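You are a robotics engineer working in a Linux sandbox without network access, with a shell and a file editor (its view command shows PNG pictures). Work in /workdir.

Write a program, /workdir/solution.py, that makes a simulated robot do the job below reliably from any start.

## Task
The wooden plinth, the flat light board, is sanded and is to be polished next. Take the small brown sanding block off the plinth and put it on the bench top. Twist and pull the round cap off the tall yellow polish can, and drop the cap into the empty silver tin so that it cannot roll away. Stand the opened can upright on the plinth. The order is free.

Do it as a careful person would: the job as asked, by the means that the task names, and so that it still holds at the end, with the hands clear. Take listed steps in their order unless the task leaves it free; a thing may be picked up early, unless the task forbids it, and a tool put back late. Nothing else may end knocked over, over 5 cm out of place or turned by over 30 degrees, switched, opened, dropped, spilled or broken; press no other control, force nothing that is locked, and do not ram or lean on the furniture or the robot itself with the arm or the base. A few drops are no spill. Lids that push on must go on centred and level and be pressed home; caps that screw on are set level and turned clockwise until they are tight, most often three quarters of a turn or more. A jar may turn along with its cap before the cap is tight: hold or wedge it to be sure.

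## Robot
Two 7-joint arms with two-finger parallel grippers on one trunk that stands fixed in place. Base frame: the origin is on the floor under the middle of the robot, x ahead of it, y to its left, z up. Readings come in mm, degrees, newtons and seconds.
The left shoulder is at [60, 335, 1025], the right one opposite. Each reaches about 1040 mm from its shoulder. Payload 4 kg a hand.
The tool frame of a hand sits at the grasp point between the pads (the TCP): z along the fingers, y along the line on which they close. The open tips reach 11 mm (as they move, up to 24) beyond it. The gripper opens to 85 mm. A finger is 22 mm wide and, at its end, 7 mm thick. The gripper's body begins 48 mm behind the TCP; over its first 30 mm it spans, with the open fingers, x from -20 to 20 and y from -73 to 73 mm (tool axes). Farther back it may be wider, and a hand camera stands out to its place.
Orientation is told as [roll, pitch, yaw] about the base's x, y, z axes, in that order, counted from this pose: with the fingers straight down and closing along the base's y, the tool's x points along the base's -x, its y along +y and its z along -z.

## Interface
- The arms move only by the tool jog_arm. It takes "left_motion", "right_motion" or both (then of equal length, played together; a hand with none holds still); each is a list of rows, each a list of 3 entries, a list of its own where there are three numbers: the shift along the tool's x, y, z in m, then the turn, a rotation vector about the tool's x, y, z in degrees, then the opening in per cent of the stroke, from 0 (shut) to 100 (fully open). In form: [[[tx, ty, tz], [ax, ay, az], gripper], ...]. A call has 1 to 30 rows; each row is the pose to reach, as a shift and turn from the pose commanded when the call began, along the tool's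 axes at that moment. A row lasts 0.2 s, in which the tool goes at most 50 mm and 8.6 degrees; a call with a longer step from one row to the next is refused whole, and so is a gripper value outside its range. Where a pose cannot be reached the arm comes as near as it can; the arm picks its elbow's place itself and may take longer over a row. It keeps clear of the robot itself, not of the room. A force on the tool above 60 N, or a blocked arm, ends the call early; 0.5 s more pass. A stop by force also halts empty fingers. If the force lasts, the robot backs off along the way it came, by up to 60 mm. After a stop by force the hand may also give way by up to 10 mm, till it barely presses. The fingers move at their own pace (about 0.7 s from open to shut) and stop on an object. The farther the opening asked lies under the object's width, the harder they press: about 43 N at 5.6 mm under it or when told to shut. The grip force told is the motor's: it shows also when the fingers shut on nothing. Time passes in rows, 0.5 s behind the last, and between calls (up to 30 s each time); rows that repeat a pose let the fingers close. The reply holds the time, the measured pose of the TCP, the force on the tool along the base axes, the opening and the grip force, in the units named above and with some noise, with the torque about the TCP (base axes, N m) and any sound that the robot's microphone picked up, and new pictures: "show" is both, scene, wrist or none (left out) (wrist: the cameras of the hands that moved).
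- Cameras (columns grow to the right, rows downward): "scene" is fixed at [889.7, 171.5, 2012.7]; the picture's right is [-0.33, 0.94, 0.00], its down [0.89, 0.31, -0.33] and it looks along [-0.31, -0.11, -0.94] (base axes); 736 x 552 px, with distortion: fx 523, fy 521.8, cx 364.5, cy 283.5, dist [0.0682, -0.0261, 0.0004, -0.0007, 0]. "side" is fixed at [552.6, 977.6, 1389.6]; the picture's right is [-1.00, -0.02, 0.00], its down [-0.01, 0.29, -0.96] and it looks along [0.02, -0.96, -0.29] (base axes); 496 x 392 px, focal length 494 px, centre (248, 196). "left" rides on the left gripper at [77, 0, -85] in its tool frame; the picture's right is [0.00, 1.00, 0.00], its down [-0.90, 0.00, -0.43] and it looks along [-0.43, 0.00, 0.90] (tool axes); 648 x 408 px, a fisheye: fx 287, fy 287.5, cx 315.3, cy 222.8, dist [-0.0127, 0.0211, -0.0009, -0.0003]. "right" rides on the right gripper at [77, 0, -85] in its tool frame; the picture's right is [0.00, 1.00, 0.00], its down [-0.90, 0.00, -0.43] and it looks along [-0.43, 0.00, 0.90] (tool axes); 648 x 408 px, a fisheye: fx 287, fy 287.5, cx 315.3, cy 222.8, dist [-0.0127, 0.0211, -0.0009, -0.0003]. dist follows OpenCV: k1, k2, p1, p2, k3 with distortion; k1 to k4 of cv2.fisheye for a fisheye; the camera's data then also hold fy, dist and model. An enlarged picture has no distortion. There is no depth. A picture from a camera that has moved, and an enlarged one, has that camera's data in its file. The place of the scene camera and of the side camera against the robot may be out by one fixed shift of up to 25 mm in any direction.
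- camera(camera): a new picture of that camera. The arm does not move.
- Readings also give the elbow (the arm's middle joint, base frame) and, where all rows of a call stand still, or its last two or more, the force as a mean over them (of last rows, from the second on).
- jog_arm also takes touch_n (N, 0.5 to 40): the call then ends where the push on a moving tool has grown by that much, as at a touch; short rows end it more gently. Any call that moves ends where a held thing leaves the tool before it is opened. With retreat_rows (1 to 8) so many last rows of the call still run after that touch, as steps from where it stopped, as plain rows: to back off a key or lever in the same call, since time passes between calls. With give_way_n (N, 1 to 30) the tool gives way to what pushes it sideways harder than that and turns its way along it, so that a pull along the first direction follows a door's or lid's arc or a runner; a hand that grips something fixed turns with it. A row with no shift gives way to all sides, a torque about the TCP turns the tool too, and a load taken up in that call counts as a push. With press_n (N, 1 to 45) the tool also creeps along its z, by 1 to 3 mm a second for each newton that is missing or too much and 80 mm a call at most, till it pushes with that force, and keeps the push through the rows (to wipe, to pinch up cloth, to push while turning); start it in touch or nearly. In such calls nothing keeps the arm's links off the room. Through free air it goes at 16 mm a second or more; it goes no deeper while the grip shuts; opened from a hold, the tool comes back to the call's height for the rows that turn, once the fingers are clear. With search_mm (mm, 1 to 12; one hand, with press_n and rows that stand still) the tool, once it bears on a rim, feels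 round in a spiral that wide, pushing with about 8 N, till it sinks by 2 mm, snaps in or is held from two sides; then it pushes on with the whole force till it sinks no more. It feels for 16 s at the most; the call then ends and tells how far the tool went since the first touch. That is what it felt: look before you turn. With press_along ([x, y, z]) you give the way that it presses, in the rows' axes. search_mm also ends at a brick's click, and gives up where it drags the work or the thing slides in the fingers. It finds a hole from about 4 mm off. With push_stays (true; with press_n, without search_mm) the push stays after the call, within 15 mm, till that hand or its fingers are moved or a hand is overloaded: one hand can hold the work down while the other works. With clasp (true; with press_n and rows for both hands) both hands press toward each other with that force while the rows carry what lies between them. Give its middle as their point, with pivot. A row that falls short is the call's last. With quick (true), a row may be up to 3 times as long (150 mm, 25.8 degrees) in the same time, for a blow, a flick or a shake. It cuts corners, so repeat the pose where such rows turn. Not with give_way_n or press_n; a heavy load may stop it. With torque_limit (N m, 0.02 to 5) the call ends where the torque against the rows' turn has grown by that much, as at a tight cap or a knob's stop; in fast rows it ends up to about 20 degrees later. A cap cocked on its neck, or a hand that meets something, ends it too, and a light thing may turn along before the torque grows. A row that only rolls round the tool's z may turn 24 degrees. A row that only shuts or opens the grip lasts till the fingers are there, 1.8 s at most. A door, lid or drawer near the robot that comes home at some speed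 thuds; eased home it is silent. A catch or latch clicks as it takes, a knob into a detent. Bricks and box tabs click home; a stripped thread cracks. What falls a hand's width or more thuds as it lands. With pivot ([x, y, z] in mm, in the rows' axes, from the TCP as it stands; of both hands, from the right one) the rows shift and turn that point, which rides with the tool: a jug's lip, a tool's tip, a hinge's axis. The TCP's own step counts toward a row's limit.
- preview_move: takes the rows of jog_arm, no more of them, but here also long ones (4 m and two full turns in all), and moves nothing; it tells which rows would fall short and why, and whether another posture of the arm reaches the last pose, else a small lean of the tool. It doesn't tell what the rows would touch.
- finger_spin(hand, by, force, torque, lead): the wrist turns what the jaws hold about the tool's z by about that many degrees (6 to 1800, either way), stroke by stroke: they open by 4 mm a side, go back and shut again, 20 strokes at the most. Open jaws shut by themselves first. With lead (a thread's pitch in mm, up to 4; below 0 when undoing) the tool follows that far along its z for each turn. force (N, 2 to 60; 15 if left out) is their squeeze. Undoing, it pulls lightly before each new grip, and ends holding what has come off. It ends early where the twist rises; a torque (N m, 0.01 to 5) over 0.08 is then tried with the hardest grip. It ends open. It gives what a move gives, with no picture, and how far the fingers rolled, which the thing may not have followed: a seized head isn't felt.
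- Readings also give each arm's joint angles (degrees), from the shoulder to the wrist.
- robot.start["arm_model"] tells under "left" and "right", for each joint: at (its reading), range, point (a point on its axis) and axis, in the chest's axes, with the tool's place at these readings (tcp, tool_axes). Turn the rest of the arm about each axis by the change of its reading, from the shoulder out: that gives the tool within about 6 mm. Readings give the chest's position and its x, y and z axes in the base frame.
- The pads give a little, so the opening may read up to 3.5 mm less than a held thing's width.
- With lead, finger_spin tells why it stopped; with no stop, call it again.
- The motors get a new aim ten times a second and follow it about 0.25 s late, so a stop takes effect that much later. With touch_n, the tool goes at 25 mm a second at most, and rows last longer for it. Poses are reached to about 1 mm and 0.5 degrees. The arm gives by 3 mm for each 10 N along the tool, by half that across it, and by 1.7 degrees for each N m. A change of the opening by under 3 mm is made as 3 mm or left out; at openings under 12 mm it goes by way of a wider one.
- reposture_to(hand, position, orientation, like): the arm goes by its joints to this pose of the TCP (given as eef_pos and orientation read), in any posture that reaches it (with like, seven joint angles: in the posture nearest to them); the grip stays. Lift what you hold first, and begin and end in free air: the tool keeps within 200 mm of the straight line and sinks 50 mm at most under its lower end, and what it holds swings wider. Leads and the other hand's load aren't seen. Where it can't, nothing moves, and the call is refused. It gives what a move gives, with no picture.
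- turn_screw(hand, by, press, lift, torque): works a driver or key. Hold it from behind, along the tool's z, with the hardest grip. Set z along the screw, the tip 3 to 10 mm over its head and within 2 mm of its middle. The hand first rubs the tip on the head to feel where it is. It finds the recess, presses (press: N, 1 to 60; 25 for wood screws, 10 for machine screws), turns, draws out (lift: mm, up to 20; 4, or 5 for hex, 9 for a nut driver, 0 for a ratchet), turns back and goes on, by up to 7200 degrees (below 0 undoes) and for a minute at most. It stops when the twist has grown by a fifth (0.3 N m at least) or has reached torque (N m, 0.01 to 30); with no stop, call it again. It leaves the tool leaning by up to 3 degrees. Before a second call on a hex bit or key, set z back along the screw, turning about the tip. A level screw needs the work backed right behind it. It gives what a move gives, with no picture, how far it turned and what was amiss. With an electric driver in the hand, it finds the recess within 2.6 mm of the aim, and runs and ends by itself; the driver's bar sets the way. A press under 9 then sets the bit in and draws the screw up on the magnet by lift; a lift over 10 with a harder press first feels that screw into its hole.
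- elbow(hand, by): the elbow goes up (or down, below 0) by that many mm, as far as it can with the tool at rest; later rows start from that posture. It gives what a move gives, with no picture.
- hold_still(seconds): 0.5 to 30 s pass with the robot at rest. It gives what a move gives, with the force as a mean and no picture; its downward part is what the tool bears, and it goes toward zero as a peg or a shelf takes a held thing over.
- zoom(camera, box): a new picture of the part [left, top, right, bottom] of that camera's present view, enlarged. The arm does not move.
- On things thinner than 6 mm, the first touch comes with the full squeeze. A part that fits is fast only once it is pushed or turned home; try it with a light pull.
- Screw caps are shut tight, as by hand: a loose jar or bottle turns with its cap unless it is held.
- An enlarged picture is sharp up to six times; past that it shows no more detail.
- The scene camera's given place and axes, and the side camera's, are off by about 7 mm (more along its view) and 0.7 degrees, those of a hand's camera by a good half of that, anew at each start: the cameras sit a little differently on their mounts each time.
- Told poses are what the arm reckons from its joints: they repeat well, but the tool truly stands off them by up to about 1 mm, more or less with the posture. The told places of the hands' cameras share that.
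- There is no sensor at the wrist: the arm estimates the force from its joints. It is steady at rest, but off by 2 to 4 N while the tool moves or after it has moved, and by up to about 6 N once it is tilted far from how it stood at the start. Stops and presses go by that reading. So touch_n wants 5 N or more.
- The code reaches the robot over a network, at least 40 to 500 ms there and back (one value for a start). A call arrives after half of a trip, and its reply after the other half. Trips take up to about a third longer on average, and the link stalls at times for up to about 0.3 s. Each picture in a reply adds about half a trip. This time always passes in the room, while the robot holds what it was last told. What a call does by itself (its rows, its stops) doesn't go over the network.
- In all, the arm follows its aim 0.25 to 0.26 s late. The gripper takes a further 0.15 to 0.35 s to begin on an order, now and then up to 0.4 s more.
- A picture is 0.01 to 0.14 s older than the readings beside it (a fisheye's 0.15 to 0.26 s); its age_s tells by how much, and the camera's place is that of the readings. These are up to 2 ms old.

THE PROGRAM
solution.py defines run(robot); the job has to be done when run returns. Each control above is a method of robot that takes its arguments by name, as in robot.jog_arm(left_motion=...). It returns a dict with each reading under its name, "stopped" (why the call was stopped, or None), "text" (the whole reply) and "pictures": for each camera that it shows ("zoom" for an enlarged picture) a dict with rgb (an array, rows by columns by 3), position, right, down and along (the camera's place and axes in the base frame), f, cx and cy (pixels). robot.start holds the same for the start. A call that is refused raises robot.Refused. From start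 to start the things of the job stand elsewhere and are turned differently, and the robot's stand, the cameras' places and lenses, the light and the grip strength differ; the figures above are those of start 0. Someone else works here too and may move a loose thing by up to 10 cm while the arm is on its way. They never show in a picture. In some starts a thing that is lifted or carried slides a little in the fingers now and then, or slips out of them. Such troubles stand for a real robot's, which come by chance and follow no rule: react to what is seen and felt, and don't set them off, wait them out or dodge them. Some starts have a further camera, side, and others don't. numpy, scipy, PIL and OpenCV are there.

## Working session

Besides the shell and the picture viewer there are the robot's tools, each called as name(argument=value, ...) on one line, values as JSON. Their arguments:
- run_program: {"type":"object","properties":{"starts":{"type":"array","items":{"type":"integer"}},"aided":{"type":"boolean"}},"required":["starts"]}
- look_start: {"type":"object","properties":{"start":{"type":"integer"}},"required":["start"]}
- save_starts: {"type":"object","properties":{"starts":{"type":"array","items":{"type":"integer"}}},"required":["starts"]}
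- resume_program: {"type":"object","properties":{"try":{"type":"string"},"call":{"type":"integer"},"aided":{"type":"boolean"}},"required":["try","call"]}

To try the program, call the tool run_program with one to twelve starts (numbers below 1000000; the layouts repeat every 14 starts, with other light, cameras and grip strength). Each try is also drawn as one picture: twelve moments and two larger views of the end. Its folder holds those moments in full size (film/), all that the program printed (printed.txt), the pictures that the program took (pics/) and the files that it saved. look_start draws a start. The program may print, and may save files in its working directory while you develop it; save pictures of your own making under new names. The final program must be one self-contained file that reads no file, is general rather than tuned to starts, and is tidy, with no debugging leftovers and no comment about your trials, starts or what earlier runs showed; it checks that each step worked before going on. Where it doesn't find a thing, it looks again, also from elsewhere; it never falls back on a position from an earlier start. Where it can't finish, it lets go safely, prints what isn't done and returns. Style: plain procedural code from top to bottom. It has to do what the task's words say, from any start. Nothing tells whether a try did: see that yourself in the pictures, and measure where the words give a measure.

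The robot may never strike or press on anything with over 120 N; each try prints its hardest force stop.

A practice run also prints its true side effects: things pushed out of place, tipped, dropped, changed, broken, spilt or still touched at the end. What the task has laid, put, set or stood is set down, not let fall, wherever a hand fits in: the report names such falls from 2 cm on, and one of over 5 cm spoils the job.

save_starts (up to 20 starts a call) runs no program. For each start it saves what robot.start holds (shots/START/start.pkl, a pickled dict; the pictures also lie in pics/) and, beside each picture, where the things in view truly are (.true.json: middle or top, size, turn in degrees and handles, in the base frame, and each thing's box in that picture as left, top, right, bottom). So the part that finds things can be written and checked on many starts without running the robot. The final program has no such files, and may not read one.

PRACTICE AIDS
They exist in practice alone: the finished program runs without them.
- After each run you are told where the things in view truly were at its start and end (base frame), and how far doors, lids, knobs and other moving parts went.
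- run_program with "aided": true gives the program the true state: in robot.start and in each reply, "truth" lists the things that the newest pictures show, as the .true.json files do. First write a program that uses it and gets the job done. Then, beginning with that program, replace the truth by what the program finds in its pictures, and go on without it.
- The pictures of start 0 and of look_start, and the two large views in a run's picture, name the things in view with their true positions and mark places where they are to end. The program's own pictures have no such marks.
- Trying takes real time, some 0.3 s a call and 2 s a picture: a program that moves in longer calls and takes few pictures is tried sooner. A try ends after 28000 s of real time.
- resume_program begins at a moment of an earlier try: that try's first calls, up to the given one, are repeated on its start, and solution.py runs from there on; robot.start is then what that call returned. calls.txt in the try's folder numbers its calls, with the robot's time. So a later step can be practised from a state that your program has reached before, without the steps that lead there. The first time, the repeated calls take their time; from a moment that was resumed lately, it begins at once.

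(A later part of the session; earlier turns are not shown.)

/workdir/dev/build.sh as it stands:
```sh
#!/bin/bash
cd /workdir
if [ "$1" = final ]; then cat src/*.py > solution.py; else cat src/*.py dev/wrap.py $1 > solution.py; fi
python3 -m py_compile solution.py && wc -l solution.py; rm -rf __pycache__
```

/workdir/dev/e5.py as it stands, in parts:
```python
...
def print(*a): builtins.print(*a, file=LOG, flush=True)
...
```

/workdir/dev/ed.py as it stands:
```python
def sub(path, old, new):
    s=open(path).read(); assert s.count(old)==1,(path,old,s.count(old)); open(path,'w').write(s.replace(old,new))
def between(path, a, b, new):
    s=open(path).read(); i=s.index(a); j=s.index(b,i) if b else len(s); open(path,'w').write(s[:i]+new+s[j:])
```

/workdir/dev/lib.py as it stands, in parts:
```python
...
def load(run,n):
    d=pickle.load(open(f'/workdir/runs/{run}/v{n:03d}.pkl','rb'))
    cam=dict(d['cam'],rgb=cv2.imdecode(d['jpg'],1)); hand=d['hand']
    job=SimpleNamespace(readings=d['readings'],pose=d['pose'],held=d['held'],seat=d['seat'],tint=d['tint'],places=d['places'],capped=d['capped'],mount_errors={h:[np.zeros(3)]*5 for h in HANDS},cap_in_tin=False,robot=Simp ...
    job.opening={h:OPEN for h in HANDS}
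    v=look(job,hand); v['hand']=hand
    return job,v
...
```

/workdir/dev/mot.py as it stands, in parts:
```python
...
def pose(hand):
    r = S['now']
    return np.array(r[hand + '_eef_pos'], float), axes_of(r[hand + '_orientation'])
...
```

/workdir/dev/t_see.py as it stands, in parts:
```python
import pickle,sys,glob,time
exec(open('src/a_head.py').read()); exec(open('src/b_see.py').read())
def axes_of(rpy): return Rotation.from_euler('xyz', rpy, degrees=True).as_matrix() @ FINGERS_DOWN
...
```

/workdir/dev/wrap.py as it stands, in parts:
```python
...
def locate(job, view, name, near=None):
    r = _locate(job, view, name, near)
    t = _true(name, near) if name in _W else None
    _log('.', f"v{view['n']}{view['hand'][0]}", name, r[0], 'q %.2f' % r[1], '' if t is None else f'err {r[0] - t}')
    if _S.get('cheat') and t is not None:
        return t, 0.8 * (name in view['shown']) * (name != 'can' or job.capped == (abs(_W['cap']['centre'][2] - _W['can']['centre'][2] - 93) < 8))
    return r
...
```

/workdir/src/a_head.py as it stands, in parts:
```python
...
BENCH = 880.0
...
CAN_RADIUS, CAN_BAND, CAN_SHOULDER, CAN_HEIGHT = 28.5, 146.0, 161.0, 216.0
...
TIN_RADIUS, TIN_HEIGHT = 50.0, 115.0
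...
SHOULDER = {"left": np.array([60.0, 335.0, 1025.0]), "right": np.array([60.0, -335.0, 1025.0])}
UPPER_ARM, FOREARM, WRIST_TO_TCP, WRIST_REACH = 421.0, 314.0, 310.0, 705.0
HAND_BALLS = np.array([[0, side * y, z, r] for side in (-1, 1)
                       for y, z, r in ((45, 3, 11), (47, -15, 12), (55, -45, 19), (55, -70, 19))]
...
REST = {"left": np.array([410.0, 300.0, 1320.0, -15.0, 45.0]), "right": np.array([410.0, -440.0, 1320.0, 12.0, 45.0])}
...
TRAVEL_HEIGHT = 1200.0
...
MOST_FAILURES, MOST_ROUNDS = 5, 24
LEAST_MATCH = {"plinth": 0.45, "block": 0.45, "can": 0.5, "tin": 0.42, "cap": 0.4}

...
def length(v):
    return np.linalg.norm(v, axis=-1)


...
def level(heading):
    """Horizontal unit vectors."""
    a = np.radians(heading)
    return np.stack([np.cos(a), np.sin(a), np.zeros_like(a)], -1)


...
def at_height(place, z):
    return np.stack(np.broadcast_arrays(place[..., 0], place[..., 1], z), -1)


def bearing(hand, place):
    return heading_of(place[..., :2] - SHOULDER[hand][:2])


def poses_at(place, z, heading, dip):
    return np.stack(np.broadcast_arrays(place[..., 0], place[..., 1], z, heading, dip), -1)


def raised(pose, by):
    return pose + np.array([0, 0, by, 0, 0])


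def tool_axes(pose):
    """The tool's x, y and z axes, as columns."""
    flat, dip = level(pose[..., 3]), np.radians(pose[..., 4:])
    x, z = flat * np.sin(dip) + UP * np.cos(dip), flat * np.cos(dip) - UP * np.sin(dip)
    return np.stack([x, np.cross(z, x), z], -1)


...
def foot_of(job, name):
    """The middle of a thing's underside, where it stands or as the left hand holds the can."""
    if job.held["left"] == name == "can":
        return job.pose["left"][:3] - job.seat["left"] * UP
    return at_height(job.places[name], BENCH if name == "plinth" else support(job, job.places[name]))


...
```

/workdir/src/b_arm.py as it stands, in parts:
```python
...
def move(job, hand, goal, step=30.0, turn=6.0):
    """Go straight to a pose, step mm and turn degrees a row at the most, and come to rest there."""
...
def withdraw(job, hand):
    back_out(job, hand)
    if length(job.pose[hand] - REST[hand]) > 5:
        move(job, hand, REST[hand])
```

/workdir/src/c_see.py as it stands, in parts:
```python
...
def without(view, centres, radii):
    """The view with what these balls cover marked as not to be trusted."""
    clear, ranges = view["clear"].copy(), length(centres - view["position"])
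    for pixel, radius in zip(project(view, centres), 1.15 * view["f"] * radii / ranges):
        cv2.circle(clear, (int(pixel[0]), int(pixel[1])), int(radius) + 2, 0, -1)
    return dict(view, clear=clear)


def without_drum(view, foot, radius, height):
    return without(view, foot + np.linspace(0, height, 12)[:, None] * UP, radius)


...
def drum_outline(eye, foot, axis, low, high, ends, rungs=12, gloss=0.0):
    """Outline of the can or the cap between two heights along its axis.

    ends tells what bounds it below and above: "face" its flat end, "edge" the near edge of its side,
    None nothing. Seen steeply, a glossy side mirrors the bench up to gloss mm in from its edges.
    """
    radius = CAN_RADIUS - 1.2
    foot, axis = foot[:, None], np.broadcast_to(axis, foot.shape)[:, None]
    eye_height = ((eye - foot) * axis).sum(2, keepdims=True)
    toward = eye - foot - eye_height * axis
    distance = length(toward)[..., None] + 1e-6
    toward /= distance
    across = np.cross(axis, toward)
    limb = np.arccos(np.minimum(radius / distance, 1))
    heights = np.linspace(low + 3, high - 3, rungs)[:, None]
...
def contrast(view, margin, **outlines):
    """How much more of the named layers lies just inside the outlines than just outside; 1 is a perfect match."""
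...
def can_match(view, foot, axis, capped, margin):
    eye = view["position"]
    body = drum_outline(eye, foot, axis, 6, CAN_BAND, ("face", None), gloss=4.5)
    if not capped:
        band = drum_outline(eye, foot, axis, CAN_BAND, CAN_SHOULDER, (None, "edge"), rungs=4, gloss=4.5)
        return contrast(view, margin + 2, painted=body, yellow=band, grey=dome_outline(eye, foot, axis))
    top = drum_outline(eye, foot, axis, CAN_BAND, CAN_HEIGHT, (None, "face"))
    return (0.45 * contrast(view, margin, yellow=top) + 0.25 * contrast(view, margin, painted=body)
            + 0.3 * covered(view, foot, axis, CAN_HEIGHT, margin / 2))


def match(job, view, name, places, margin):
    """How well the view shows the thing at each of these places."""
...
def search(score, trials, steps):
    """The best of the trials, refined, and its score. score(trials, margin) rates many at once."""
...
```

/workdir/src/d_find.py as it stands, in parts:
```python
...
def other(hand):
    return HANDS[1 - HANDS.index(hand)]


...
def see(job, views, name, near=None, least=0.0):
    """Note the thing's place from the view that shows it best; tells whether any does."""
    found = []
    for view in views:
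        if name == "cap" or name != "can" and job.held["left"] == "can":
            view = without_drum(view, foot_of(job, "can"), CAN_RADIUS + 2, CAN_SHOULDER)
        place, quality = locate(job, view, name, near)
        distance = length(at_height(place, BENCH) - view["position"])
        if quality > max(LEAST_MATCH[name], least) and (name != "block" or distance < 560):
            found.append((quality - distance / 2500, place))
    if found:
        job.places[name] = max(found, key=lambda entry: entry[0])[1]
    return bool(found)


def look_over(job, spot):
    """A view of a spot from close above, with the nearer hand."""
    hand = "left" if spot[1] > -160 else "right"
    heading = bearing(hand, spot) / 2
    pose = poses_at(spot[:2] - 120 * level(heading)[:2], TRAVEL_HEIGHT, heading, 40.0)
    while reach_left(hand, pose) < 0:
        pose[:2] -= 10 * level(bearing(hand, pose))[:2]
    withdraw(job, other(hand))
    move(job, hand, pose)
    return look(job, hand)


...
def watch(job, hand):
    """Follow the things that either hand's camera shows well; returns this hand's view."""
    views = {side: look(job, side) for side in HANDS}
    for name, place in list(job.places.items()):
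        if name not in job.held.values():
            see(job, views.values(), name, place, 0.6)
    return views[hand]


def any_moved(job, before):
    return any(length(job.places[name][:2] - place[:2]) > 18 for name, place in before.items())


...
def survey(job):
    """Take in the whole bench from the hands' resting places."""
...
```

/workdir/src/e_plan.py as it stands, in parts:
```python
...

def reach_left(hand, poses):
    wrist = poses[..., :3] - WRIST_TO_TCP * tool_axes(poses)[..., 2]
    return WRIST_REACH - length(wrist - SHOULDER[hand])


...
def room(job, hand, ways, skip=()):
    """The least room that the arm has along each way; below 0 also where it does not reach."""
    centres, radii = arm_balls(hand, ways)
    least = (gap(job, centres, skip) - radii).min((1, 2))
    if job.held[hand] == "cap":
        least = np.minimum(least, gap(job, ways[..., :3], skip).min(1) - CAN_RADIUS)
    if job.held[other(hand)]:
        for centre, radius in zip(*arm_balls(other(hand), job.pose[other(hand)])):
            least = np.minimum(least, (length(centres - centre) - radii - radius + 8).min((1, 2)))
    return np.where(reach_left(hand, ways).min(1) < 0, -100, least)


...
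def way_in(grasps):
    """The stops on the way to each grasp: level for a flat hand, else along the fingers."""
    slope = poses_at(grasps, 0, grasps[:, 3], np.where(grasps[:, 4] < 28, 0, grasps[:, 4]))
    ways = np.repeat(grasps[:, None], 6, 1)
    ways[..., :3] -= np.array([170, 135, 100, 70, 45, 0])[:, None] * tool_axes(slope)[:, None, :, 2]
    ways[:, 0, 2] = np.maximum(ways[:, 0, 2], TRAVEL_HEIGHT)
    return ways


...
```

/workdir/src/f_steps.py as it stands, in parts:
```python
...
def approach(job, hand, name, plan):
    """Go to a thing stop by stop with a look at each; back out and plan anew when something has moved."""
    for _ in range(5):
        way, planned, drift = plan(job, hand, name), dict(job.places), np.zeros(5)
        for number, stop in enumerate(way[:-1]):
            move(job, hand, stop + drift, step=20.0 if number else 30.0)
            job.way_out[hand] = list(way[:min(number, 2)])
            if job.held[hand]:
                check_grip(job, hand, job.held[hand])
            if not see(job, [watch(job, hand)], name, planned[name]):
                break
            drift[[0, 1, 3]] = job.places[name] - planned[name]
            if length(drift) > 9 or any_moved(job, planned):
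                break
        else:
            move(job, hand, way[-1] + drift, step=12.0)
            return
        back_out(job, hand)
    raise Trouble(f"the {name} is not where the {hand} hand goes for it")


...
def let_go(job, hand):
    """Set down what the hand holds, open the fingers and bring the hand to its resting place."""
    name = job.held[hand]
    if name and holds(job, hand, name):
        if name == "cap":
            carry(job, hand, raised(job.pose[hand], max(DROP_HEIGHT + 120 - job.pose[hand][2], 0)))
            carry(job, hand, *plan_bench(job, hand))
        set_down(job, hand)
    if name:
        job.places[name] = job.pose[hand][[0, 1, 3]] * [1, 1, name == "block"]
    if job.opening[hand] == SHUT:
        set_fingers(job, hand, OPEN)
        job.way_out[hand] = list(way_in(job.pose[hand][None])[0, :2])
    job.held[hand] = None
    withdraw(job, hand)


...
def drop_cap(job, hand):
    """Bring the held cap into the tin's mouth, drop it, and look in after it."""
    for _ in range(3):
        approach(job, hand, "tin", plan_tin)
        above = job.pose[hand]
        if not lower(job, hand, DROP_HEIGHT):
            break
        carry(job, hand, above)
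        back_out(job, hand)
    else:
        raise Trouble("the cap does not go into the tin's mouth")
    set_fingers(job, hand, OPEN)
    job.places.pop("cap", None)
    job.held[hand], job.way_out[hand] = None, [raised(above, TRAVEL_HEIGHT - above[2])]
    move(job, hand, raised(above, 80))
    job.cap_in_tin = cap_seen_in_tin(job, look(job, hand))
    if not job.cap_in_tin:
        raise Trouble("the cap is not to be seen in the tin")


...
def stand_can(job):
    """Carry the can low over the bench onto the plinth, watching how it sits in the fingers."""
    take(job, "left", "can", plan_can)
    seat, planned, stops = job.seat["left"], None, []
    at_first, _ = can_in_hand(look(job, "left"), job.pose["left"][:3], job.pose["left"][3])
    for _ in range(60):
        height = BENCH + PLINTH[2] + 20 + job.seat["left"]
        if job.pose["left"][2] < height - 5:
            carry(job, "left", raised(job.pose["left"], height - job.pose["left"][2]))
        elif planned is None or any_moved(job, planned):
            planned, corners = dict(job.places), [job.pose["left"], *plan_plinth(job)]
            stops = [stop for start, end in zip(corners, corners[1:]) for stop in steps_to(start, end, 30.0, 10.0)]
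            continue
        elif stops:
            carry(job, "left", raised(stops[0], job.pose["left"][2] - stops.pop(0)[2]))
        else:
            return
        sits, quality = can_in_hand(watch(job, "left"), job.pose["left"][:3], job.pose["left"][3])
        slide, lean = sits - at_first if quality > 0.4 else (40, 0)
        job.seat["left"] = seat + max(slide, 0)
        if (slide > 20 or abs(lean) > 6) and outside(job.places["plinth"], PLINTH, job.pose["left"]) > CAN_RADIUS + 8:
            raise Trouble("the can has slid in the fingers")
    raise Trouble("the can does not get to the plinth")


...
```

```bash
cd /workdir; grep -B8 -m1 "does not get" runs/009_start18/log.txt | grep -v " \. v" | cut -c1-330; grep -A8 -m1 "does not get" runs/009_start18/log.txt | cut -c1-330;  grep -B6 -m1 "does not get" runs/009_start25/log.txt | cut -c1-330; echo; grep -h "in hand" runs/009_start{16,22}/log.txt | head -32; grep -B4 -A6 "held thing left" runs/009_start25/log.txt | cut -c1-200 | head -14
```

```text
  jog l [560.  -20.  965.  -35.4  15. ] n 7 err [-0.5 -0.4  0.6] F [1.3, -2.1, -0.6] w 56.4 q [-117  -46 -135  132   14  -68  -34] t 101.8 
> let_go ['right'] t 101.8
> let_go ['left'] t 101.8
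  > set_down ['left'] t 101.8
    jog l [560.  -20.  905.  -35.4  15. ] n 20 err [ 0.  -0.5 45.5] F [0.7, 0.2, 2.7] w 56.4 q [-118  -49 -136  132   13  -72  -34] t 104.0 stopped in row 8 (left hand): the force on the tool changed by as much as was asked; the commanded pose now lies on the row's line, as far along as the tool got
  jog l [560.  -20.5 950.5 -35.   14.7] n 3 err [-0.6 -0.5  0.1] F [1.3, 0.9, 2.7] w 85.2 q [-118  -48 -136  132   14  -71  -34] t 105.3 
  jog l [449.4  57.  950.5 -35.   14.7] n 8 err [ 48.5 -34.1   0.4] F [-0.5, -1.4, 1.3] w 85.2 q [-104  -65 -108  145   19  -90  -58] t 107.6  left hand out of reach, approached as far as the arm can: row 5 (row 5: joint 4 at its end (1 is at the shoulder); short by 21.0 mm and 0.0 degrees)
  jog l [449.4  57.  950.5 -35.   14.7] n 4 err [ 48.6 -34.    0.1] F [-0.6, -1.3, 1.2] w 85.2 q [-104  -66 -108  145   18  -91  -58] t 108.5  left hand out of reach, approached as far as the arm can: row 1 (row 1: joint 4 at its end (1 is at the shoulder); short by 20.0 mm and 0.0 degrees)
  !! let_go Trouble('the left hand does not get to [449.  57. 950.]')
  !! let_go Trouble('the left hand does not get to [449.  57. 950.]')
> let_go ['right'] t 108.5
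> let_go ['left'] t 108.5
  jog l [ 420.8   77.1 1200.   -35.    14.7] n 15 err [  76.   -53.2 -239.4] F [0.8, 0.0, 2.0] w 85.2 q [-99 -84 -86 145  22 -98 -85] t 110.0  left hand out of reach, approached as far as the arm can: row 1 (row 1: joint 4 at its end (1 is at the shoulder); short by 10.0 mm and 0.0 degrees)
  jog l [ 420.8   77.1 1200.   -35.    14.7] n 14 err [  74.5  -53.2 -230.4] F [0.3, -0.3, 1.4] w 85.2 q [-99 -81 -86 145  25 -97 -83] t 110.9  left hand out of reach, approached as far as the arm can: row 1 (row 1: joint 4 at its end (1 is at the shoulder); short by 11.0 mm and 0.0 degrees)
  !! let_go Trouble('the left hand does not get to [ 421.   77. 1200.]')
> let_go ['right'] t 110.9
> let_go ['left'] t 110.9
  jog l [ 410.  300. 1320.  -15.   45.] n 17 err [  84.8 -271.  -342.9] F [1.2, -1.7, 1.6] w 85.2 q [-99 -76 -86 145  29 -96 -80] t 111.8  left hand out of reach, approached as far as the arm can: row 1 (row 1: joint 4 at its end (1 is at the shoulder); short by 20.0 mm and 1.0 degrees)
    . v29r tin [ 675.5 -184.     0. ] q 0.54 err [ -9.5 -11.    0. ]
    . v28l block [771.   67.5   1.3] q 0.41 err [10.  -0.5 -0.7]
    . v29r block [757.   65.4   3.4] q 0.22 err [-4.  -2.6  1.4]
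    . v28l can [595. -45.   0.] q 0.80 err [ 5. -3.  0.]
    jog l [480.   36.3 950.  -35.4  15. ] n 14 err [-11.7   7.7 116.4] F [-0.6, -2.8, 2.8] w 85.1 q [-88 -42 -85 145  41 -73 -57] t 137.7  left hand out of reach, approached as far as the arm can: row 8 (row 8: joint 4 at its end (1 is at the shoulder); short by 20.0 mm and 0.0 degrees)
    jog l [480.   36.3 950.  -35.4  15. ] n 7 err [-10.5   6.9 112.7] F [-0.9, -3.5, 2.7] w 85.1 q [-89 -44 -85 145  42 -74 -58] t 138.6  left hand out of reach, approached as far as the arm can: row 1 (row 1: joint 4 at its end (1 is at the shoulder); short by 15.0 mm and 0.0 degrees)
    !! approach Trouble('the left hand does not get to [480.  36. 950.]')

  . v66 in hand [73.7  3.5] q 0.74 (70, 0)
  . v67 in hand [74.2  3.5] q 0.74 (70, 0)
  . v69 in hand [73.9  3.4] q 0.73 (70, 0)
  . v71 in hand [73.9  3.6] q 0.72 (70, 0)
  . v73 in hand [105.7  -5.1] q 0.50 (115, 0)
  . v87 in hand [72.8  2.4] q 0.55 (70, 0)
  . v88 in hand [78.6  3.6] q 0.68 (76, 0)
  . v90 in hand [77.4  4.9] q 0.70 (75, 0)
  . v92 in hand [77.4  2.4] q 0.68 (75, 0)
  . v94 in hand [76.6  3.1] q 0.68 (76, 0)
  . v96 in hand [78.1  2.5] q 0.69 (76, 0)
  . v98 in hand [78.2  3.4] q 0.70 (76, 0)
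  . v100 in hand [78.5  3.3] q 0.71 (76, 0)
  . v102 in hand [79.4  3.6] q 0.73 (76, 1)
  . v104 in hand [75.9  1.8] q 0.72 (76, 0)
  . v106 in hand [77.3  4.3] q 0.74 (76, 0)
  . v54 in hand [72.1  4.1] q 0.60 (70, 0)
  . v55 in hand [106.3  -2.6] q 0.51 (112, 0)
  . v69 in hand [71.1  3.1] q 0.73 (70, 0)
  . v70 in hand [71.4  2.4] q 0.75 (70, 0)
  . v72 in hand [71.4  0.6] q 0.75 (71, 0)
  . v74 in hand [71.   2.8] q 0.73 (70, 0)
  . v76 in hand [71.2  2.4] q 0.74 (70, 0)
  . v78 in hand [70.9  1.9] q 0.72 (70, 0)
  . v80 in hand [71.2  2.7] q 0.69 (71, 0)
  . v82 in hand [71.9  2.6] q 0.76 (71, 0)
  . v84 in hand [72.2  1.7] q 0.77 (71, 0)
  . v86 in hand [71.9  1.4] q 0.79 (71, 0)
  . v88 in hand [72.5  1.3] q 0.83 (72, 0)
  . v90 in hand [71.1  1.3] q 0.74 (71, 0)
  jog l [820. 232. 943.   0.  55.] n 2 err [-0.3 -0.4 -1.4] F [-0.7, -0.7, 1.6] w 62.1 q [ 12  46   5  67   4  32 -12] t 47.0 
  > plan_bench ['left'] t 47.0
    = [[787.5 148.5 943.    0.   55. ] [755.   65.  943.    0.   55. ]]
  jog l [787.5 148.5 943.    0.   55. ] n 6 err [-0.6 -0.2  0. ] F [0.0, -1.0, 2.9] w 62.1 q [ 23  44  10  71   6  32 -22] t 49.1 
  jog l [755.  65. 943.   0.  55.] n 6 err [-0.7 -0.2 -1. ] F [-2.1, -1.7, 2.6] w 50.8 q [ 35  45  16  70   7  35 -32] t 51.0 stopped in row 6 (left hand): the held thing left the tool; the commanded 
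  !! clear_plinth Trouble('the left hand stopped in row 6 (left hand): the held thing left the tool; the commanded pose is now the measured one')
> let_go ['right'] t 51.0
> let_go ['left'] t 51.0
  jog l [754.3  64.8 942.    0.1  55.1] n 3 err [ 0.3 -0.3 -0.4] F [-2.1, -3.0, 3.2] w 85.1 q [ 35  45  16  70   7  34 -32] t 52.9 
  jog l [ 677.1   64.7 1052.7    0.1   55.1] n 8 err [-0.1  0.9 -0.1] F [-1.7, -0.6, 1.0] w 85.1 q [ 41  30  18  76  10  44 -34] t 55.2 
  jog l [ 657.    64.7 1200.     0.1   55.1] n 9 err [ 0.2  0.6 -0.1] F [0.1, -2.6, 2.9] w 85.1 q [ 41  26  16  55   9  69 -29] t 57.8 
  jog l [ 410.  300. 1320.  -15.   45.] n 14 err [-0.6  0.1 -0.3] F [-1.3, -2.4, 1.2] w 85.1 q [ 40 -25  21  89  11  70  -2] t 61.3 
```

```bash
cd /workdir && cat > dev/t_eval.py <<'E'
"""Re-run the detectors on the labelled views of a run, by stage."""
import sys; sys.path.insert(0,'dev')
from lib import *
from collections import defaultdict
pat=sys.argv[1]; only=sys.argv[2].split(',') if len(sys.argv)>2 else None
R=defaultdict(list)
for run in sorted(glob.glob(f'runs/{pat}*')):
    run=run[5:]; L=open(f'runs/{run}/log.txt').read().split('\n'); ctx=None; jobs=[]; k=0
    for i,l in enumerate(L):
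        m=re.match(r" *> (approach|survey|find|cap_seen_in_tin|let_go|plan_plinth) \[(.*)\]",l)
        if m: ctx=(m[1],)+tuple(re.findall(r"'(\w+)'",m[2])); k=0; last=None
        m=re.match(r" *\. v(\d+)([lr]) (\w+) ",l)
        if m and ctx:
            n,h,name=int(m[1]),m[2],m[3]
            if ctx[0]=='approach':
                if h!=ctx[1][0] or name!=ctx[2] or n==last: continue
                last=n; k+=1; jobs.append((f'appr {name} {h} {min(k,5)}',n,name,True))
            elif ctx[0]=='plan_plinth':
                if name=='plinth': jobs.append((f'carry plinth {h}',n,name,True))
            elif ctx[0] in('survey','find'): jobs.append((f'{ctx[0]} {name} {h}',n,name,ctx[0]=='find'))
    for key,n,name,near in jobs:
        if only and not any(o in key for o in only): continue
        job,v=load(run,n); W=pickle.load(open(f'runs/{run}/v{n:03d}.pkl','rb'))['W']
        if name not in W: continue
        t=np.r_[W[name]['centre'][:2],((W[name]['yaw']+90)%180-90)*(name in('block','plinth'))]
        if name!='can' and job.held['left']=='can': v=without_drum(v, foot_of(job, "can"), CAN_RADIUS + 2, CAN_SHOULDER)
        p,q=locate(job,v,name,t+[11,-6,5*(name in('block','plinth'))] if near else None)
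        e=p-t; e[2]=(e[2]+90)%180-90
        if name=='can': key+=' capped' if job.capped else ' open'
        R[key].append((length(e[:2]),abs(e[2]),q,f'{run[-2:]}:{n}'))
for key in sorted(R):
    a=np.array([r[:3] for r in R[key]]); w=sorted(R[key],key=lambda r:-r[0])[:2]; lo=sorted(R[key],key=lambda r:r[2])[:3]
    print(f'{key:26s} n{len(a):3d} err med {np.median(a[:,0]):4.1f} yaw {a[:,1].max():3.0f} worst',' '.join(f'{r[0]:.0f}(q{r[2]:.2f} {r[3]})' for r in w),f'| q med {np.median(a[:,2]):.2f} low',' '.join(f'{r[2]:.2f}({r[3]})' for r in lo))
E
time python3 dev/t_eval.py 009
```

```text
appr block l 1             n 13 err med  3.2 yaw   4 worst 5(q0.62 19:4) 5(q0.75 17:4) | q med 0.79 low 0.62(20:4) 0.62(19:4) 0.75(16:4)
appr block l 2             n 13 err med  2.0 yaw   1 worst 3(q0.83 16:6) 3(q0.82 18:6) | q med 0.82 low 0.69(20:6) 0.78(25:6) 0.79(24:6)
appr block l 3             n 13 err med  1.5 yaw   2 worst 3(q0.97 25:37) 2(q0.79 22:8) | q med 0.81 low 0.75(20:8) 0.79(25:8) 0.79(22:8)
appr block l 4             n 13 err med  1.4 yaw   2 worst 21(q0.80 23:10) 7(q0.75 19:10) | q med 0.81 low 0.75(19:10) 0.76(26:10) 0.77(22:10)
appr block l 5             n 25 err med  2.1 yaw   2 worst 5(q0.86 21:12) 4(q0.96 25:41) | q med 0.79 low 0.67(22:12) 0.68(20:18) 0.69(17:12)
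appr can l 1 capped        n 27 err med  4.0 yaw   0 worst 6(q0.79 25:58) 6(q0.79 25:66) | q med 0.79 low 0.74(26:17) 0.75(27:17) 0.75(21:17)
appr can l 1 open          n 12 err med  3.4 yaw   0 worst 7(q0.51 24:56) 5(q0.49 16:56) | q med 0.48 low 0.41(21:44) 0.42(17:44) 0.44(27:56)
appr can l 2 capped        n 17 err med  2.8 yaw   0 worst 5(q0.64 26:19) 5(q0.70 25:18) | q med 0.67 low 0.56(17:19) 0.63(16:31) 0.64(26:19)
appr can l 2 open          n 12 err med  3.6 yaw   0 worst 6(q0.70 24:58) 6(q0.63 22:61) | q med 0.63 low 0.57(21:46) 0.58(17:46) 0.61(27:58)
appr can l 3 capped        n 17 err med  2.6 yaw   0 worst 4(q0.68 22:21) 4(q0.67 25:20) | q med 0.67 low 0.57(17:21) 0.59(27:33) 0.62(20:29)
appr can l 3 open          n 12 err med  4.0 yaw   0 worst 6(q0.65 16:81) 6(q0.67 16:60) | q med 0.65 low 0.58(27:60) 0.58(21:48) 0.59(17:48)
appr can l 4 capped        n 17 err med  2.5 yaw   0 worst 4(q0.68 22:23) 4(q0.66 25:22) | q med 0.65 low 0.53(17:23) 0.58(27:35) 0.61(18:23)
appr can l 4 open          n 12 err med  3.5 yaw   0 worst 10(q0.69 22:65) 6(q0.68 16:62) | q med 0.66 low 0.56(21:50) 0.57(27:62) 0.63(26:62)
appr can l 5 capped        n 17 err med  3.1 yaw   0 worst 6(q0.60 26:25) 5(q0.53 18:25) | q med 0.63 low 0.53(18:25) 0.53(17:25) 0.56(27:37)
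appr can l 5 open          n 12 err med  4.6 yaw   0 worst 9(q0.73 22:67) 6(q0.71 16:85) | q med 0.70 low 0.57(21:52) 0.58(27:64) 0.61(17:52)
appr can r 1 capped        n 10 err med  3.0 yaw   0 worst 7(q0.77 24:40) 4(q0.78 26:40) | q med 0.80 low 0.75(27:40) 0.77(20:48) 0.77(24:40)
appr can r 2 capped        n 10 err med  3.2 yaw   0 worst 4(q0.79 26:42) 4(q0.81 21:30) | q med 0.80 low 0.74(27:42) 0.78(16:42) 0.79(20:50)
appr can r 3 capped        n 10 err med  3.0 yaw   0 worst 4(q0.83 26:44) 4(q0.81 24:44) | q med 0.81 low 0.68(27:44) 0.74(16:44) 0.79(19:32)
appr tin r 1               n 10 err med  3.5 yaw   0 worst 5(q0.97 26:46) 5(q0.90 24:46) | q med 0.92 low 0.71(27:46) 0.82(16:46) 0.84(23:42)
appr tin r 2               n 10 err med  3.4 yaw   0 worst 6(q0.99 26:48) 5(q0.95 24:48) | q med 0.95 low 0.75(27:48) 0.87(16:48) 0.89(17:36)
appr tin r 3               n 10 err med  3.9 yaw   0 worst 6(q1.00 26:50) 5(q0.95 24:50) | q med 0.95 low 0.84(27:50) 0.85(17:38) 0.87(22:38)
appr tin r 4               n 10 err med  3.7 yaw   0 worst 6(q0.99 26:52) 5(q0.96 19:40) | q med 0.95 low 0.86(27:52) 0.87(17:40) 0.92(23:48)
carry plinth l             n118 err med  6.6 yaw  65 worst 175(q0.27 21:79) 166(q0.07 21:81) | q med 0.44 low 0.00(26:107) 0.02(22:90) 0.06(23:83)
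carry plinth r             n118 err med  5.7 yaw  45 worst 95(q0.22 23:68) 90(q0.18 23:70) | q med 0.84 low 0.18(23:70) 0.22(23:68) 0.29(23:72)
find block l               n 25 err med  3.8 yaw   2 worst 7(q0.77 18:3) 6(q0.89 18:14) | q med 0.84 low 0.61(20:3) 0.65(19:3) 0.70(17:3)
survey can l capped        n 42 err med  6.4 yaw   0 worst 24(q0.68 19:1) 18(q0.72 16:1) | q med 0.79 low 0.66(27:1) 0.68(19:1) 0.68(27:15)
survey can l open          n 22 err med  5.0 yaw   0 worst 11(q0.42 24:54) 9(q0.36 19:77) | q med 0.42 low 0.29(17:42) 0.34(19:42) 0.35(17:77)
survey can r capped        n 42 err med  9.9 yaw   0 worst 22(q0.69 25:2) 22(q0.70 25:15) | q med 0.78 low 0.69(25:2) 0.70(25:15) 0.71(27:28)
survey can r open          n 22 err med  6.0 yaw   0 worst 11(q0.24 21:92) 10(q0.36 21:43) | q med 0.45 low 0.24(21:92) 0.34(27:55) 0.36(21:43)
survey plinth l            n 64 err med  7.0 yaw   1 worst 15(q0.72 19:1) 11(q0.89 25:1) | q med 0.88 low 0.69(17:77) 0.69(19:77) 0.70(16:108)
survey plinth r            n 64 err med  8.8 yaw   2 worst 21(q0.53 25:31) 21(q0.55 25:61) | q med 0.71 low 0.53(25:31) 0.53(25:57) 0.54(25:69)
survey tin l               n 42 err med 11.2 yaw   0 worst 36(q0.40 19:1) 24(q0.37 19:15) | q med 0.45 low 0.34(24:15) 0.35(27:27) 0.35(20:23)
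survey tin r               n 42 err med  7.8 yaw   0 worst 17(q0.45 25:61) 17(q0.42 25:2) | q med 0.55 low 0.42(25:2) 0.45(25:61) 0.48(27:2)
real	3m7.118s
user	2m50.569s
sys	0m27.104s
```

```bash
cd /workdir && cat > dev/t_can.py <<'E'
import sys; sys.path.insert(0,'dev')
from lib import *
def info(run,n): return pickle.load(open(f'runs/{run}/v{n:03d}.pkl','rb'))
for run in sorted(glob.glob('runs/009*')):
    run=run[5:]; o=run[-2:]; fp=[]
    for n in range(1,len(glob.glob(f'runs/{run}/v*.pkl'))+1):
        d=info(run,n); W=d['W']
        if 'can' not in W: continue
        t=np.r_[W['can']['centre'][:2],0]; P=d['pose']['left']
        if d['hand']=='left' and not d['held']['left'] and P[2]<1040 and P[4]<28 and 40<length(t[:2]-P[:2])<50:
            job,v=load(run,n); p,q=locate(job,v,'can',t+[5,3,0]); e=p-t
            o+=f" | {'cap' if d['capped'] else 'opn'} v{n} {e@level(P[3]):.1f} {e@level(P[3]+90):.1f} q{q:.2f}"
        if not d['capped'] and len(fp)<4 and length(d['pose'][d['hand']]-REST[d['hand']])<5 and length(d['pose'][other(d['hand'])]-REST[other(d['hand'])])<5:
            job,v=load(run,n); v=without_drum(v,at_height(t,W['can']['foot_top_z'][0]),30,190); fp.append(round(locate(job,v,'can')[1],2))
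    print(o,'false',fp)
E
python3 dev/t_can.py
```

```text
16 | cap v25 2.6 -0.2 q0.63 | cap v37 3.5 -0.1 q0.57 | opn v64 4.7 0.2 q0.70 | opn v85 5.8 0.6 q0.71 false [0.18, 0.19, 0.19, 0.18]
17 | cap v25 2.7 0.0 q0.53 | opn v52 0.5 -1.7 q0.61 false [0.18, 0.2, 0.18, 0.2]
18 | cap v25 4.6 -1.1 q0.53 false []
19 | cap v25 2.6 -1.7 q0.66 | opn v52 3.1 -2.4 q0.64 false [0.19, 0.2, 0.19, 0.21]
20 | cap v33 2.9 -1.7 q0.62 | cap v45 2.3 -2.0 q0.62 | opn v72 4.0 -1.8 q0.70 false [0.19, 0.19, 0.19, 0.18]
21 | cap v25 1.7 -0.6 q0.63 | opn v52 3.2 -0.7 q0.57 false [0.19, 0.19, 0.19, 0.19]
22 | cap v25 3.1 -0.9 q0.63 | opn v52 4.5 -1.8 q0.70 | opn v67 4.9 -3.2 q0.73 false [0.19, 0.17, 0.19, 0.17]
23 | cap v33 3.6 -0.9 q0.67 | opn v60 4.3 -0.3 q0.76 false [0.18, 0.19, 0.19, 0.21]
24 | cap v25 1.9 0.2 q0.64 | cap v37 2.7 -0.2 q0.64 | opn v64 4.4 -2.0 q0.77 false [0.19, 0.2, 0.19, 0.19]
25 | cap v24 4.0 -0.3 q0.65 false []
26 | cap v25 5.6 -1.5 q0.60 | cap v37 1.7 -0.5 q0.62 | opn v64 2.6 0.2 q0.63 false [0.19, 0.19, 0.2, 0.2]
27 | cap v25 3.0 -0.7 q0.78 | cap v37 3.4 -1.1 q0.56 | opn v64 1.5 -2.0 q0.58 false [0.19, 0.2, 0.19, 0.19]
```

```bash
cd /workdir && python3 - <<'E'
import sys; sys.path.insert(0,'dev')
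from ed import *
sub('src/c_see.py','radius = CAN_RADIUS - 1.2','radius = CAN_RADIUS - 2')
sub('src/a_head.py','''UPPER_ARM, FOREARM, WRIST_TO_TCP, WRIST_REACH = 421.0, 314.0, 310.0, 705.0
''','''UPPER_ARM, FOREARM, WRIST_TO_TCP = 421.0, 314.0, 310.0
WRIST_NEAREST, WRIST_FARTHEST, WRIST_AHEAD = 285.0, 705.0, 180.0
''')
sub('src/a_head.py','"can": 0.5, ','"can": 0.3, ')
between('src/e_plan.py','def reach_left','def gap','''def reaches(hand, poses):
    """Whether the wrist is neither too far from its shoulder nor too near it or the trunk."""
    wrist = poses[..., :3] - WRIST_TO_TCP * tool_axes(poses)[..., 2]
    span = length(wrist - SHOULDER[hand])
    return (span > WRIST_NEAREST) & (span < WRIST_FARTHEST) & (wrist[..., 0] > WRIST_AHEAD)


''')
sub('src/e_plan.py','np.where(reach_left(hand, ways).min(1) < 0, -100, least)','np.where(reaches(hand, ways).all(1), least, -100)')
sub('src/e_plan.py','[170, 135, 100, 70, 45, 0]','[150, 125, 100, 70, 45, 0]')
sub('src/d_find.py','''    pose = poses_at(spot[:2] - 120 * level(heading)[:2], TRAVEL_HEIGHT, heading, 40.0)
    while reach_left(hand, pose) < 0:
        pose[:2] -= 10 * level(bearing(hand, pose))[:2]
    withdraw(job, other(hand))
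    move(job, hand, pose)
''','''    nearer = np.arange(0, 400, 10)[:, None] * level(bearing(hand, spot))
    poses = poses_at(at_height(spot, 0.0) - 120 * level(heading) - nearer, TRAVEL_HEIGHT, heading, 40.0)
    withdraw(job, other(hand))
    move(job, hand, poses[reaches(hand, poses).argmax()])
''')
sub('src/d_find.py','''        place, quality = locate(job, view, name, near)
''','''        if name in ("can", "cap") and not job.capped and "tin" in job.places:
            view = without(view, at_height(job.places["tin"], BENCH + TIN_HEIGHT)[None], 0.7 * TIN_RADIUS)
        place, quality = locate(job, view, name, near)
''')
F='src/f_steps.py'
sub(F,'''            if not see(job, [watch(job, hand)], name, planned[name]):
                break
            drift[[0, 1, 3]] = job.places[name] - planned[name]
            if length(drift) > 9 or any_moved(job, planned):
                break
''','''            if not see(job, [watch(job, hand)], name, planned[name]):
                break
            before, drift = drift, np.insert(job.places[name] - planned[name], [2, 3], 0)
            if length(drift - before) > 11 or any_moved(job, planned):
                break
''')
sub(F,'''    job.held[hand], job.way_out[hand] = None, [raised(above, TRAVEL_HEIGHT - above[2])]
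    move(job, hand, raised(above, 80))
''','''    job.held[hand] = None
    move(job, hand, above)
''')
E
grep -h "v[0-9]*[lr] plinth" runs/009*/log.txt | python3 -c "
import sys,re,numpy as np
R=[]
for l in sys.stdin:
    q=float(re.search(r'q (-?[\d.]+)',l)[1]); e=[float(x) for x in re.search(r'err \[(.*)\]',l)[1].split()]; R.append((q,np.hypot(e[0],e[1]),e[0],e[1]))
R=np.array(R)
for a,b in((.45,.6),(.6,.7),(.7,.8),(.8,1.1)):
    r=R[(R[:,0]>a)&(R[:,0]<=b)]; print(a,b,len(r),np.sort(r[:,1])[-8:].round(), np.abs(r[:,3]).max())
"; for n in can tin block; do grep -h "v[0-9]*[lr] $n " runs/009*/log.txt | python3 -c "
import sys,re,numpy as np
R=[]
for l in sys.stdin:
    q=float(re.search(r'q (-?[\d.]+)',l)[1]); m=re.search(r'err \[(.*)\]',l)
    if m: e=[float(x) for x in m[1].split()]; R.append((q,np.hypot(e[0],e[1]),e[0],e[1]))
R=np.array(R)
for a,b in((.3,.45),(.45,.6),(.6,.7),(.7,1.1)):
    r=R[(R[:,0]>a)&(R[:,0]<=b)]; print('$n',a,b,len(r),np.sort(r[:,1])[-8:].round())
"; done; python3 dev/t_can.py | cut -c1-130
```

```text
0.45 0.6 82 [47. 51. 64. 76. 76. 77. 81. 83.] 74.1
0.6 0.7 95 [ 16.  16.  16.  16.  16.  25.  80. 130.] 17.5
0.7 0.8 160 [16. 16. 16. 18. 18. 19. 20. 24.] 17.5
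0.8 1.1 548 [14. 14. 14. 14. 17. 17. 21. 25.] 18.0
can 0.3 0.45 60 [ 11.  61.  92.  92. 110. 116. 122. 131.]
can 0.45 0.6 137 [  8.   8.  57.  88. 109. 123. 129. 135.]
can 0.6 0.7 147 [ 6.  6.  6.  6.  6. 15. 15. 24.]
can 0.7 1.1 400 [21. 21. 21. 21. 21. 22. 22. 22.]
tin 0.3 0.45 145 [ 44.  96.  99. 118. 121. 141. 146. 161.]
tin 0.45 0.6 146 [15. 17. 18. 19. 19. 22. 22. 33.]
tin 0.6 0.7 140 [11. 12. 15. 15. 18. 19. 20. 22.]
tin 0.7 1.1 222 [ 8.  9.  9.  9.  9. 10. 11. 12.]
block 0.3 0.45 140 [114. 114. 117. 122. 125. 129. 144. 152.]
block 0.45 0.6 96 [128. 128. 128. 131. 138. 147. 148. 160.]
block 0.6 0.7 90 [131. 132. 133. 133. 133. 138. 139. 167.]
block 0.7 1.1 180 [ 7.  7.  7. 10. 10. 11. 22. 22.]
16 | cap v25 1.1 0.1 q0.62 | cap v37 0.8 -0.0 q0.56 | opn v64 3.3 0.3 q0.71 | opn v85 4.8 0.4 q0.73 false [0.18, 0.19, 0.19, 0.19]
17 | cap v25 -0.7 -0.8 q0.54 | opn v52 -0.2 -0.4 q0.62 false [0.18, 0.21, 0.19, 0.2]
18 | cap v25 2.3 -0.8 q0.54 false []
19 | cap v25 0.8 -1.9 q0.67 | opn v52 3.0 -2.8 q0.64 false [0.19, 0.21, 0.19, 0.21]
20 | cap v33 1.1 -1.7 q0.62 | cap v45 0.4 -2.2 q0.62 | opn v72 2.9 -0.3 q0.74 false [0.19, 0.19, 0.19, 0.18]
21 | cap v25 0.3 -1.1 q0.64 | opn v52 0.6 -0.8 q0.58 false [0.19, 0.19, 0.19, 0.2]
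22 | cap v25 1.3 -1.0 q0.64 | opn v52 3.5 -1.3 q0.71 | opn v67 2.8 -2.9 q0.74 false [0.19, 0.17, 0.19, 0.18]
23 | cap v33 1.1 -1.1 q0.65 | opn v60 3.2 -0.6 q0.77 false [0.18, 0.19, 0.19, 0.21]
24 | cap v25 -1.4 0.1 q0.63 | cap v37 -0.3 -0.4 q0.64 | opn v64 3.4 -1.6 q0.78 false [0.18, 0.21, 0.18, 0.19]
25 | cap v24 2.0 -0.2 q0.66 false []
26 | cap v25 0.5 -0.8 q0.60 | cap v37 0.7 -0.8 q0.61 | opn v64 1.9 -0.4 q0.64 false [0.2, 0.2, 0.2, 0.21]
27 | cap v25 -0.4 -0.8 q0.82 | cap v37 1.0 -1.1 q0.56 | opn v64 0.5 -0.9 q0.59 false [0.19, 0.2, 0.19, 0.19]
```

```bash
cd /workdir && cat > dev/t_false.py <<'E'
import sys; sys.path.insert(0,'dev')
from lib import *
from collections import defaultdict
R=defaultdict(list)
for run in sorted(glob.glob(f'runs/{sys.argv[1]}*')):
    for l in open(run+'/log.txt'):
        m=re.match(r" *\. v(\d+)([lr]) (\w+) \[(.*?)\] q (\S+) err \[(.*)\]",l)
        if not m: continue
        e=np.array(m[6].split(),float); q=float(m[5]); p=np.array(m[4].split(),float)
        if length(e[:2])>30 and q>{'can':0.3,'block':0.45,'plinth':0.55,'tin':0.42,'cap':.4}[m[3]]:
            d=pickle.load(open(f'{run}/v{int(m[1]):03d}.pkl','rb')); dist=length(at_height(p,BENCH)-d['cam']['position'])
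            if m[3]=='block' and dist>560: continue
            R[m[3]].append((q,f"{run[-2:]}:{m[1]}{m[2]} q{q} d{dist:.0f} z{d['cam']['position'][2]:.0f} {'C' if d['capped'] else 'O'} {d['held'][d['hand']]}"))
for k,v in R.items(): print(k,len(v),' | '.join(x[1] for x in sorted(v,reverse=True)[:14]))
E
python3 dev/t_false.py 009
```

```text
can 13 25:41l q0.55 d444 z1307 C None | 23:6l q0.52 d307 z1152 C None | 23:14l q0.52 d315 z1152 C None | 25:6l q0.49 d309 z1147 C None | 23:16l q0.47 d279 z1123 C None | 18:8l q0.46 d245 z1113 C None | 16:8l q0.45 d257 z1110 C None | 21:6l q0.43 d354 z1164 C None | 18:10l q0.43 d220 z1088 C None | 24:8l q0.42 d243 z1116 C None | 24:10l q0.39 d229 z1093 C None | 25:35l q0.37 d253 z1126 C None | 20:12l q0.33 d453 z1315 C None
block 77 16:64l q0.66 d456 z1044 O None | 16:37l q0.66 d457 z1044 C None | 20:59l q0.65 d482 z1049 O can | 20:53l q0.65 d483 z1049 O can | 20:51l q0.65 d428 z1049 C can | 20:47l q0.65 d483 z1049 C can | 17:52l q0.65 d466 z1043 O None | 24:41l q0.64 d409 z1049 C can | 21:25l q0.64 d388 z1053 C None | 20:70l q0.64 d478 z1047 O None | 20:57l q0.64 d483 z1049 O can | 20:55l q0.64 d482 z1049 O can | 16:60l q0.64 d414 z1044 O None | 27:62l q0.63 d512 z1048 O None
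plinth 5 18:22r q0.63 d921 z1440 C None | 18:20r q0.62 d905 z1440 C None | 24:20r q0.58 d781 z1434 C None | 18:24r q0.58 d924 z1440 C None | 24:22r q0.57 d782 z1434 C None
tin 1 19:1l q0.48 d978 z1435 C None
```

```bash
cd /workdir && python3 - <<'E'
import sys; sys.path.insert(0,'dev')
from ed import *
sub('src/c_see.py','return contrast(view, margin + 2, painted','return 1.4 * contrast(view, margin + 2, painted')
sub('src/a_head.py','"can": 0.3, ','"can": 0.42, ')
sub('src/d_find.py','''        distance = length(at_height(place, BENCH) - view["position"])
        if quality > max(LEAST_MATCH[name], least) and (name != "block" or distance < 560):
''','''        distance = length(at_height(place, BENCH) - view["position"])
        speckle_shows = distance < min(560, 1.7 * (view["position"][2] - BENCH))
        if quality > max(LEAST_MATCH[name], least) and (name != "block" or speckle_shows):
''')
sub('src/d_find.py','see(job, views.values(), name, place, 0.6)','see(job, views.values(), name, place, 0.7)')
sub('src/f_steps.py','if quality > 0.4 else','if quality > 0.42 else')
E
cat > dev/t_capd.py <<'E'
import sys; sys.path.insert(0,'dev')
from lib import *
for run in sorted(glob.glob('runs/009*')):
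    L=open(run+'/log.txt').read(); o=run[-2:]
    ns=[int(m) for m in re.findall(r"> survey.*\n *\. v(\d+)l",L)]
    for n in ns[1:3]+ns[-2:]:
        job,a=load(run[5:],n); _,b=load(run[5:],n+1); c=job.capped; q={}
        for k in (True,False):
            job.capped=k; q[k]=max(locate(job,v,'can')[1] for v in (a,b))
        o+=f" | {'C' if c else 'O'} {q[True]:.2f} {q[False]:.2f}"
    print(o)
E
python3 dev/t_capd.py
```

```text
16 | C 0.91 0.55 | C 0.84 0.35 | O 0.43 0.64 | O 0.42 0.78
17 | C 0.76 0.36 | O 0.36 0.59 | O 0.36 0.59 | O 0.31 0.57
18 | C 0.85 0.37 | C 0.84 0.50 | C 0.84 0.49 | C 0.84 0.50
19 | C 0.82 0.35 | O 0.30 0.66 | O 0.30 0.66 | O 0.33 0.70
20 | C 0.83 0.55 | C 0.85 0.47 | O 0.46 0.81 | O 0.45 0.82
21 | C 0.79 0.30 | O 0.25 0.56 | O 0.25 0.56 | O 0.35 0.69
22 | C 0.83 0.35 | O 0.45 0.63 | O 0.45 0.64 | O 0.46 0.75
23 | C 0.84 0.49 | O 0.50 0.64 | O 0.50 0.64 | O 0.46 0.78
24 | C 0.82 0.46 | C 0.84 0.42 | O 0.43 0.65 | O 0.46 0.66
25 | C 0.79 0.37 | C 0.76 0.54 | C 0.76 0.56 | C 0.75 0.53
26 | C 0.85 0.49 | C 0.85 0.47 | O 0.44 0.75 | O 0.51 0.70
27 | C 0.77 0.38 | C 0.83 0.33 | O 0.31 0.62 | O 0.28 0.62
```

```bash
cd /workdir && dev/build.sh; cat > dev/summ.py <<'E'
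"""Summary of runs from their logs."""
import sys,glob,re
for run in sorted(glob.glob(f'/workdir/runs/{sys.argv[1]}_*'),key=lambda r:int(r.split('start')[-1])):
    L=open(run+'/log.txt').read()
    steps=re.findall(r'^> (clear_plinth|open_can|fetch_cap|stand_can)',L,re.M)
    plans=re.findall(r"^ +> approach \['(\w)\w+', '(\w+)'\].*?\n((?:   .*\n)*)",L,re.M)
    rep=[f"{h}{n}x{c}" for h,n,b in plans if (c:=len(re.findall(r'> plan_',b)))>1]
    f=[float(x) for x in re.findall(r'jog r .* F \[\S+ \S+ (\S+)\]',L)]
    print(run.split('/')[-1],''.join(s[0] for s in steps),'replans',rep,'finds',L.count('> find'),'pull %.0f'%-min(f or [0]),'reach',L.count('out of reach'),'|',' ; '.join(m[:60] for m in re.findall(r"^ {0,2}!! \w+ (.*)",L,re.M)))
E
```

```text
1106 solution.py
```

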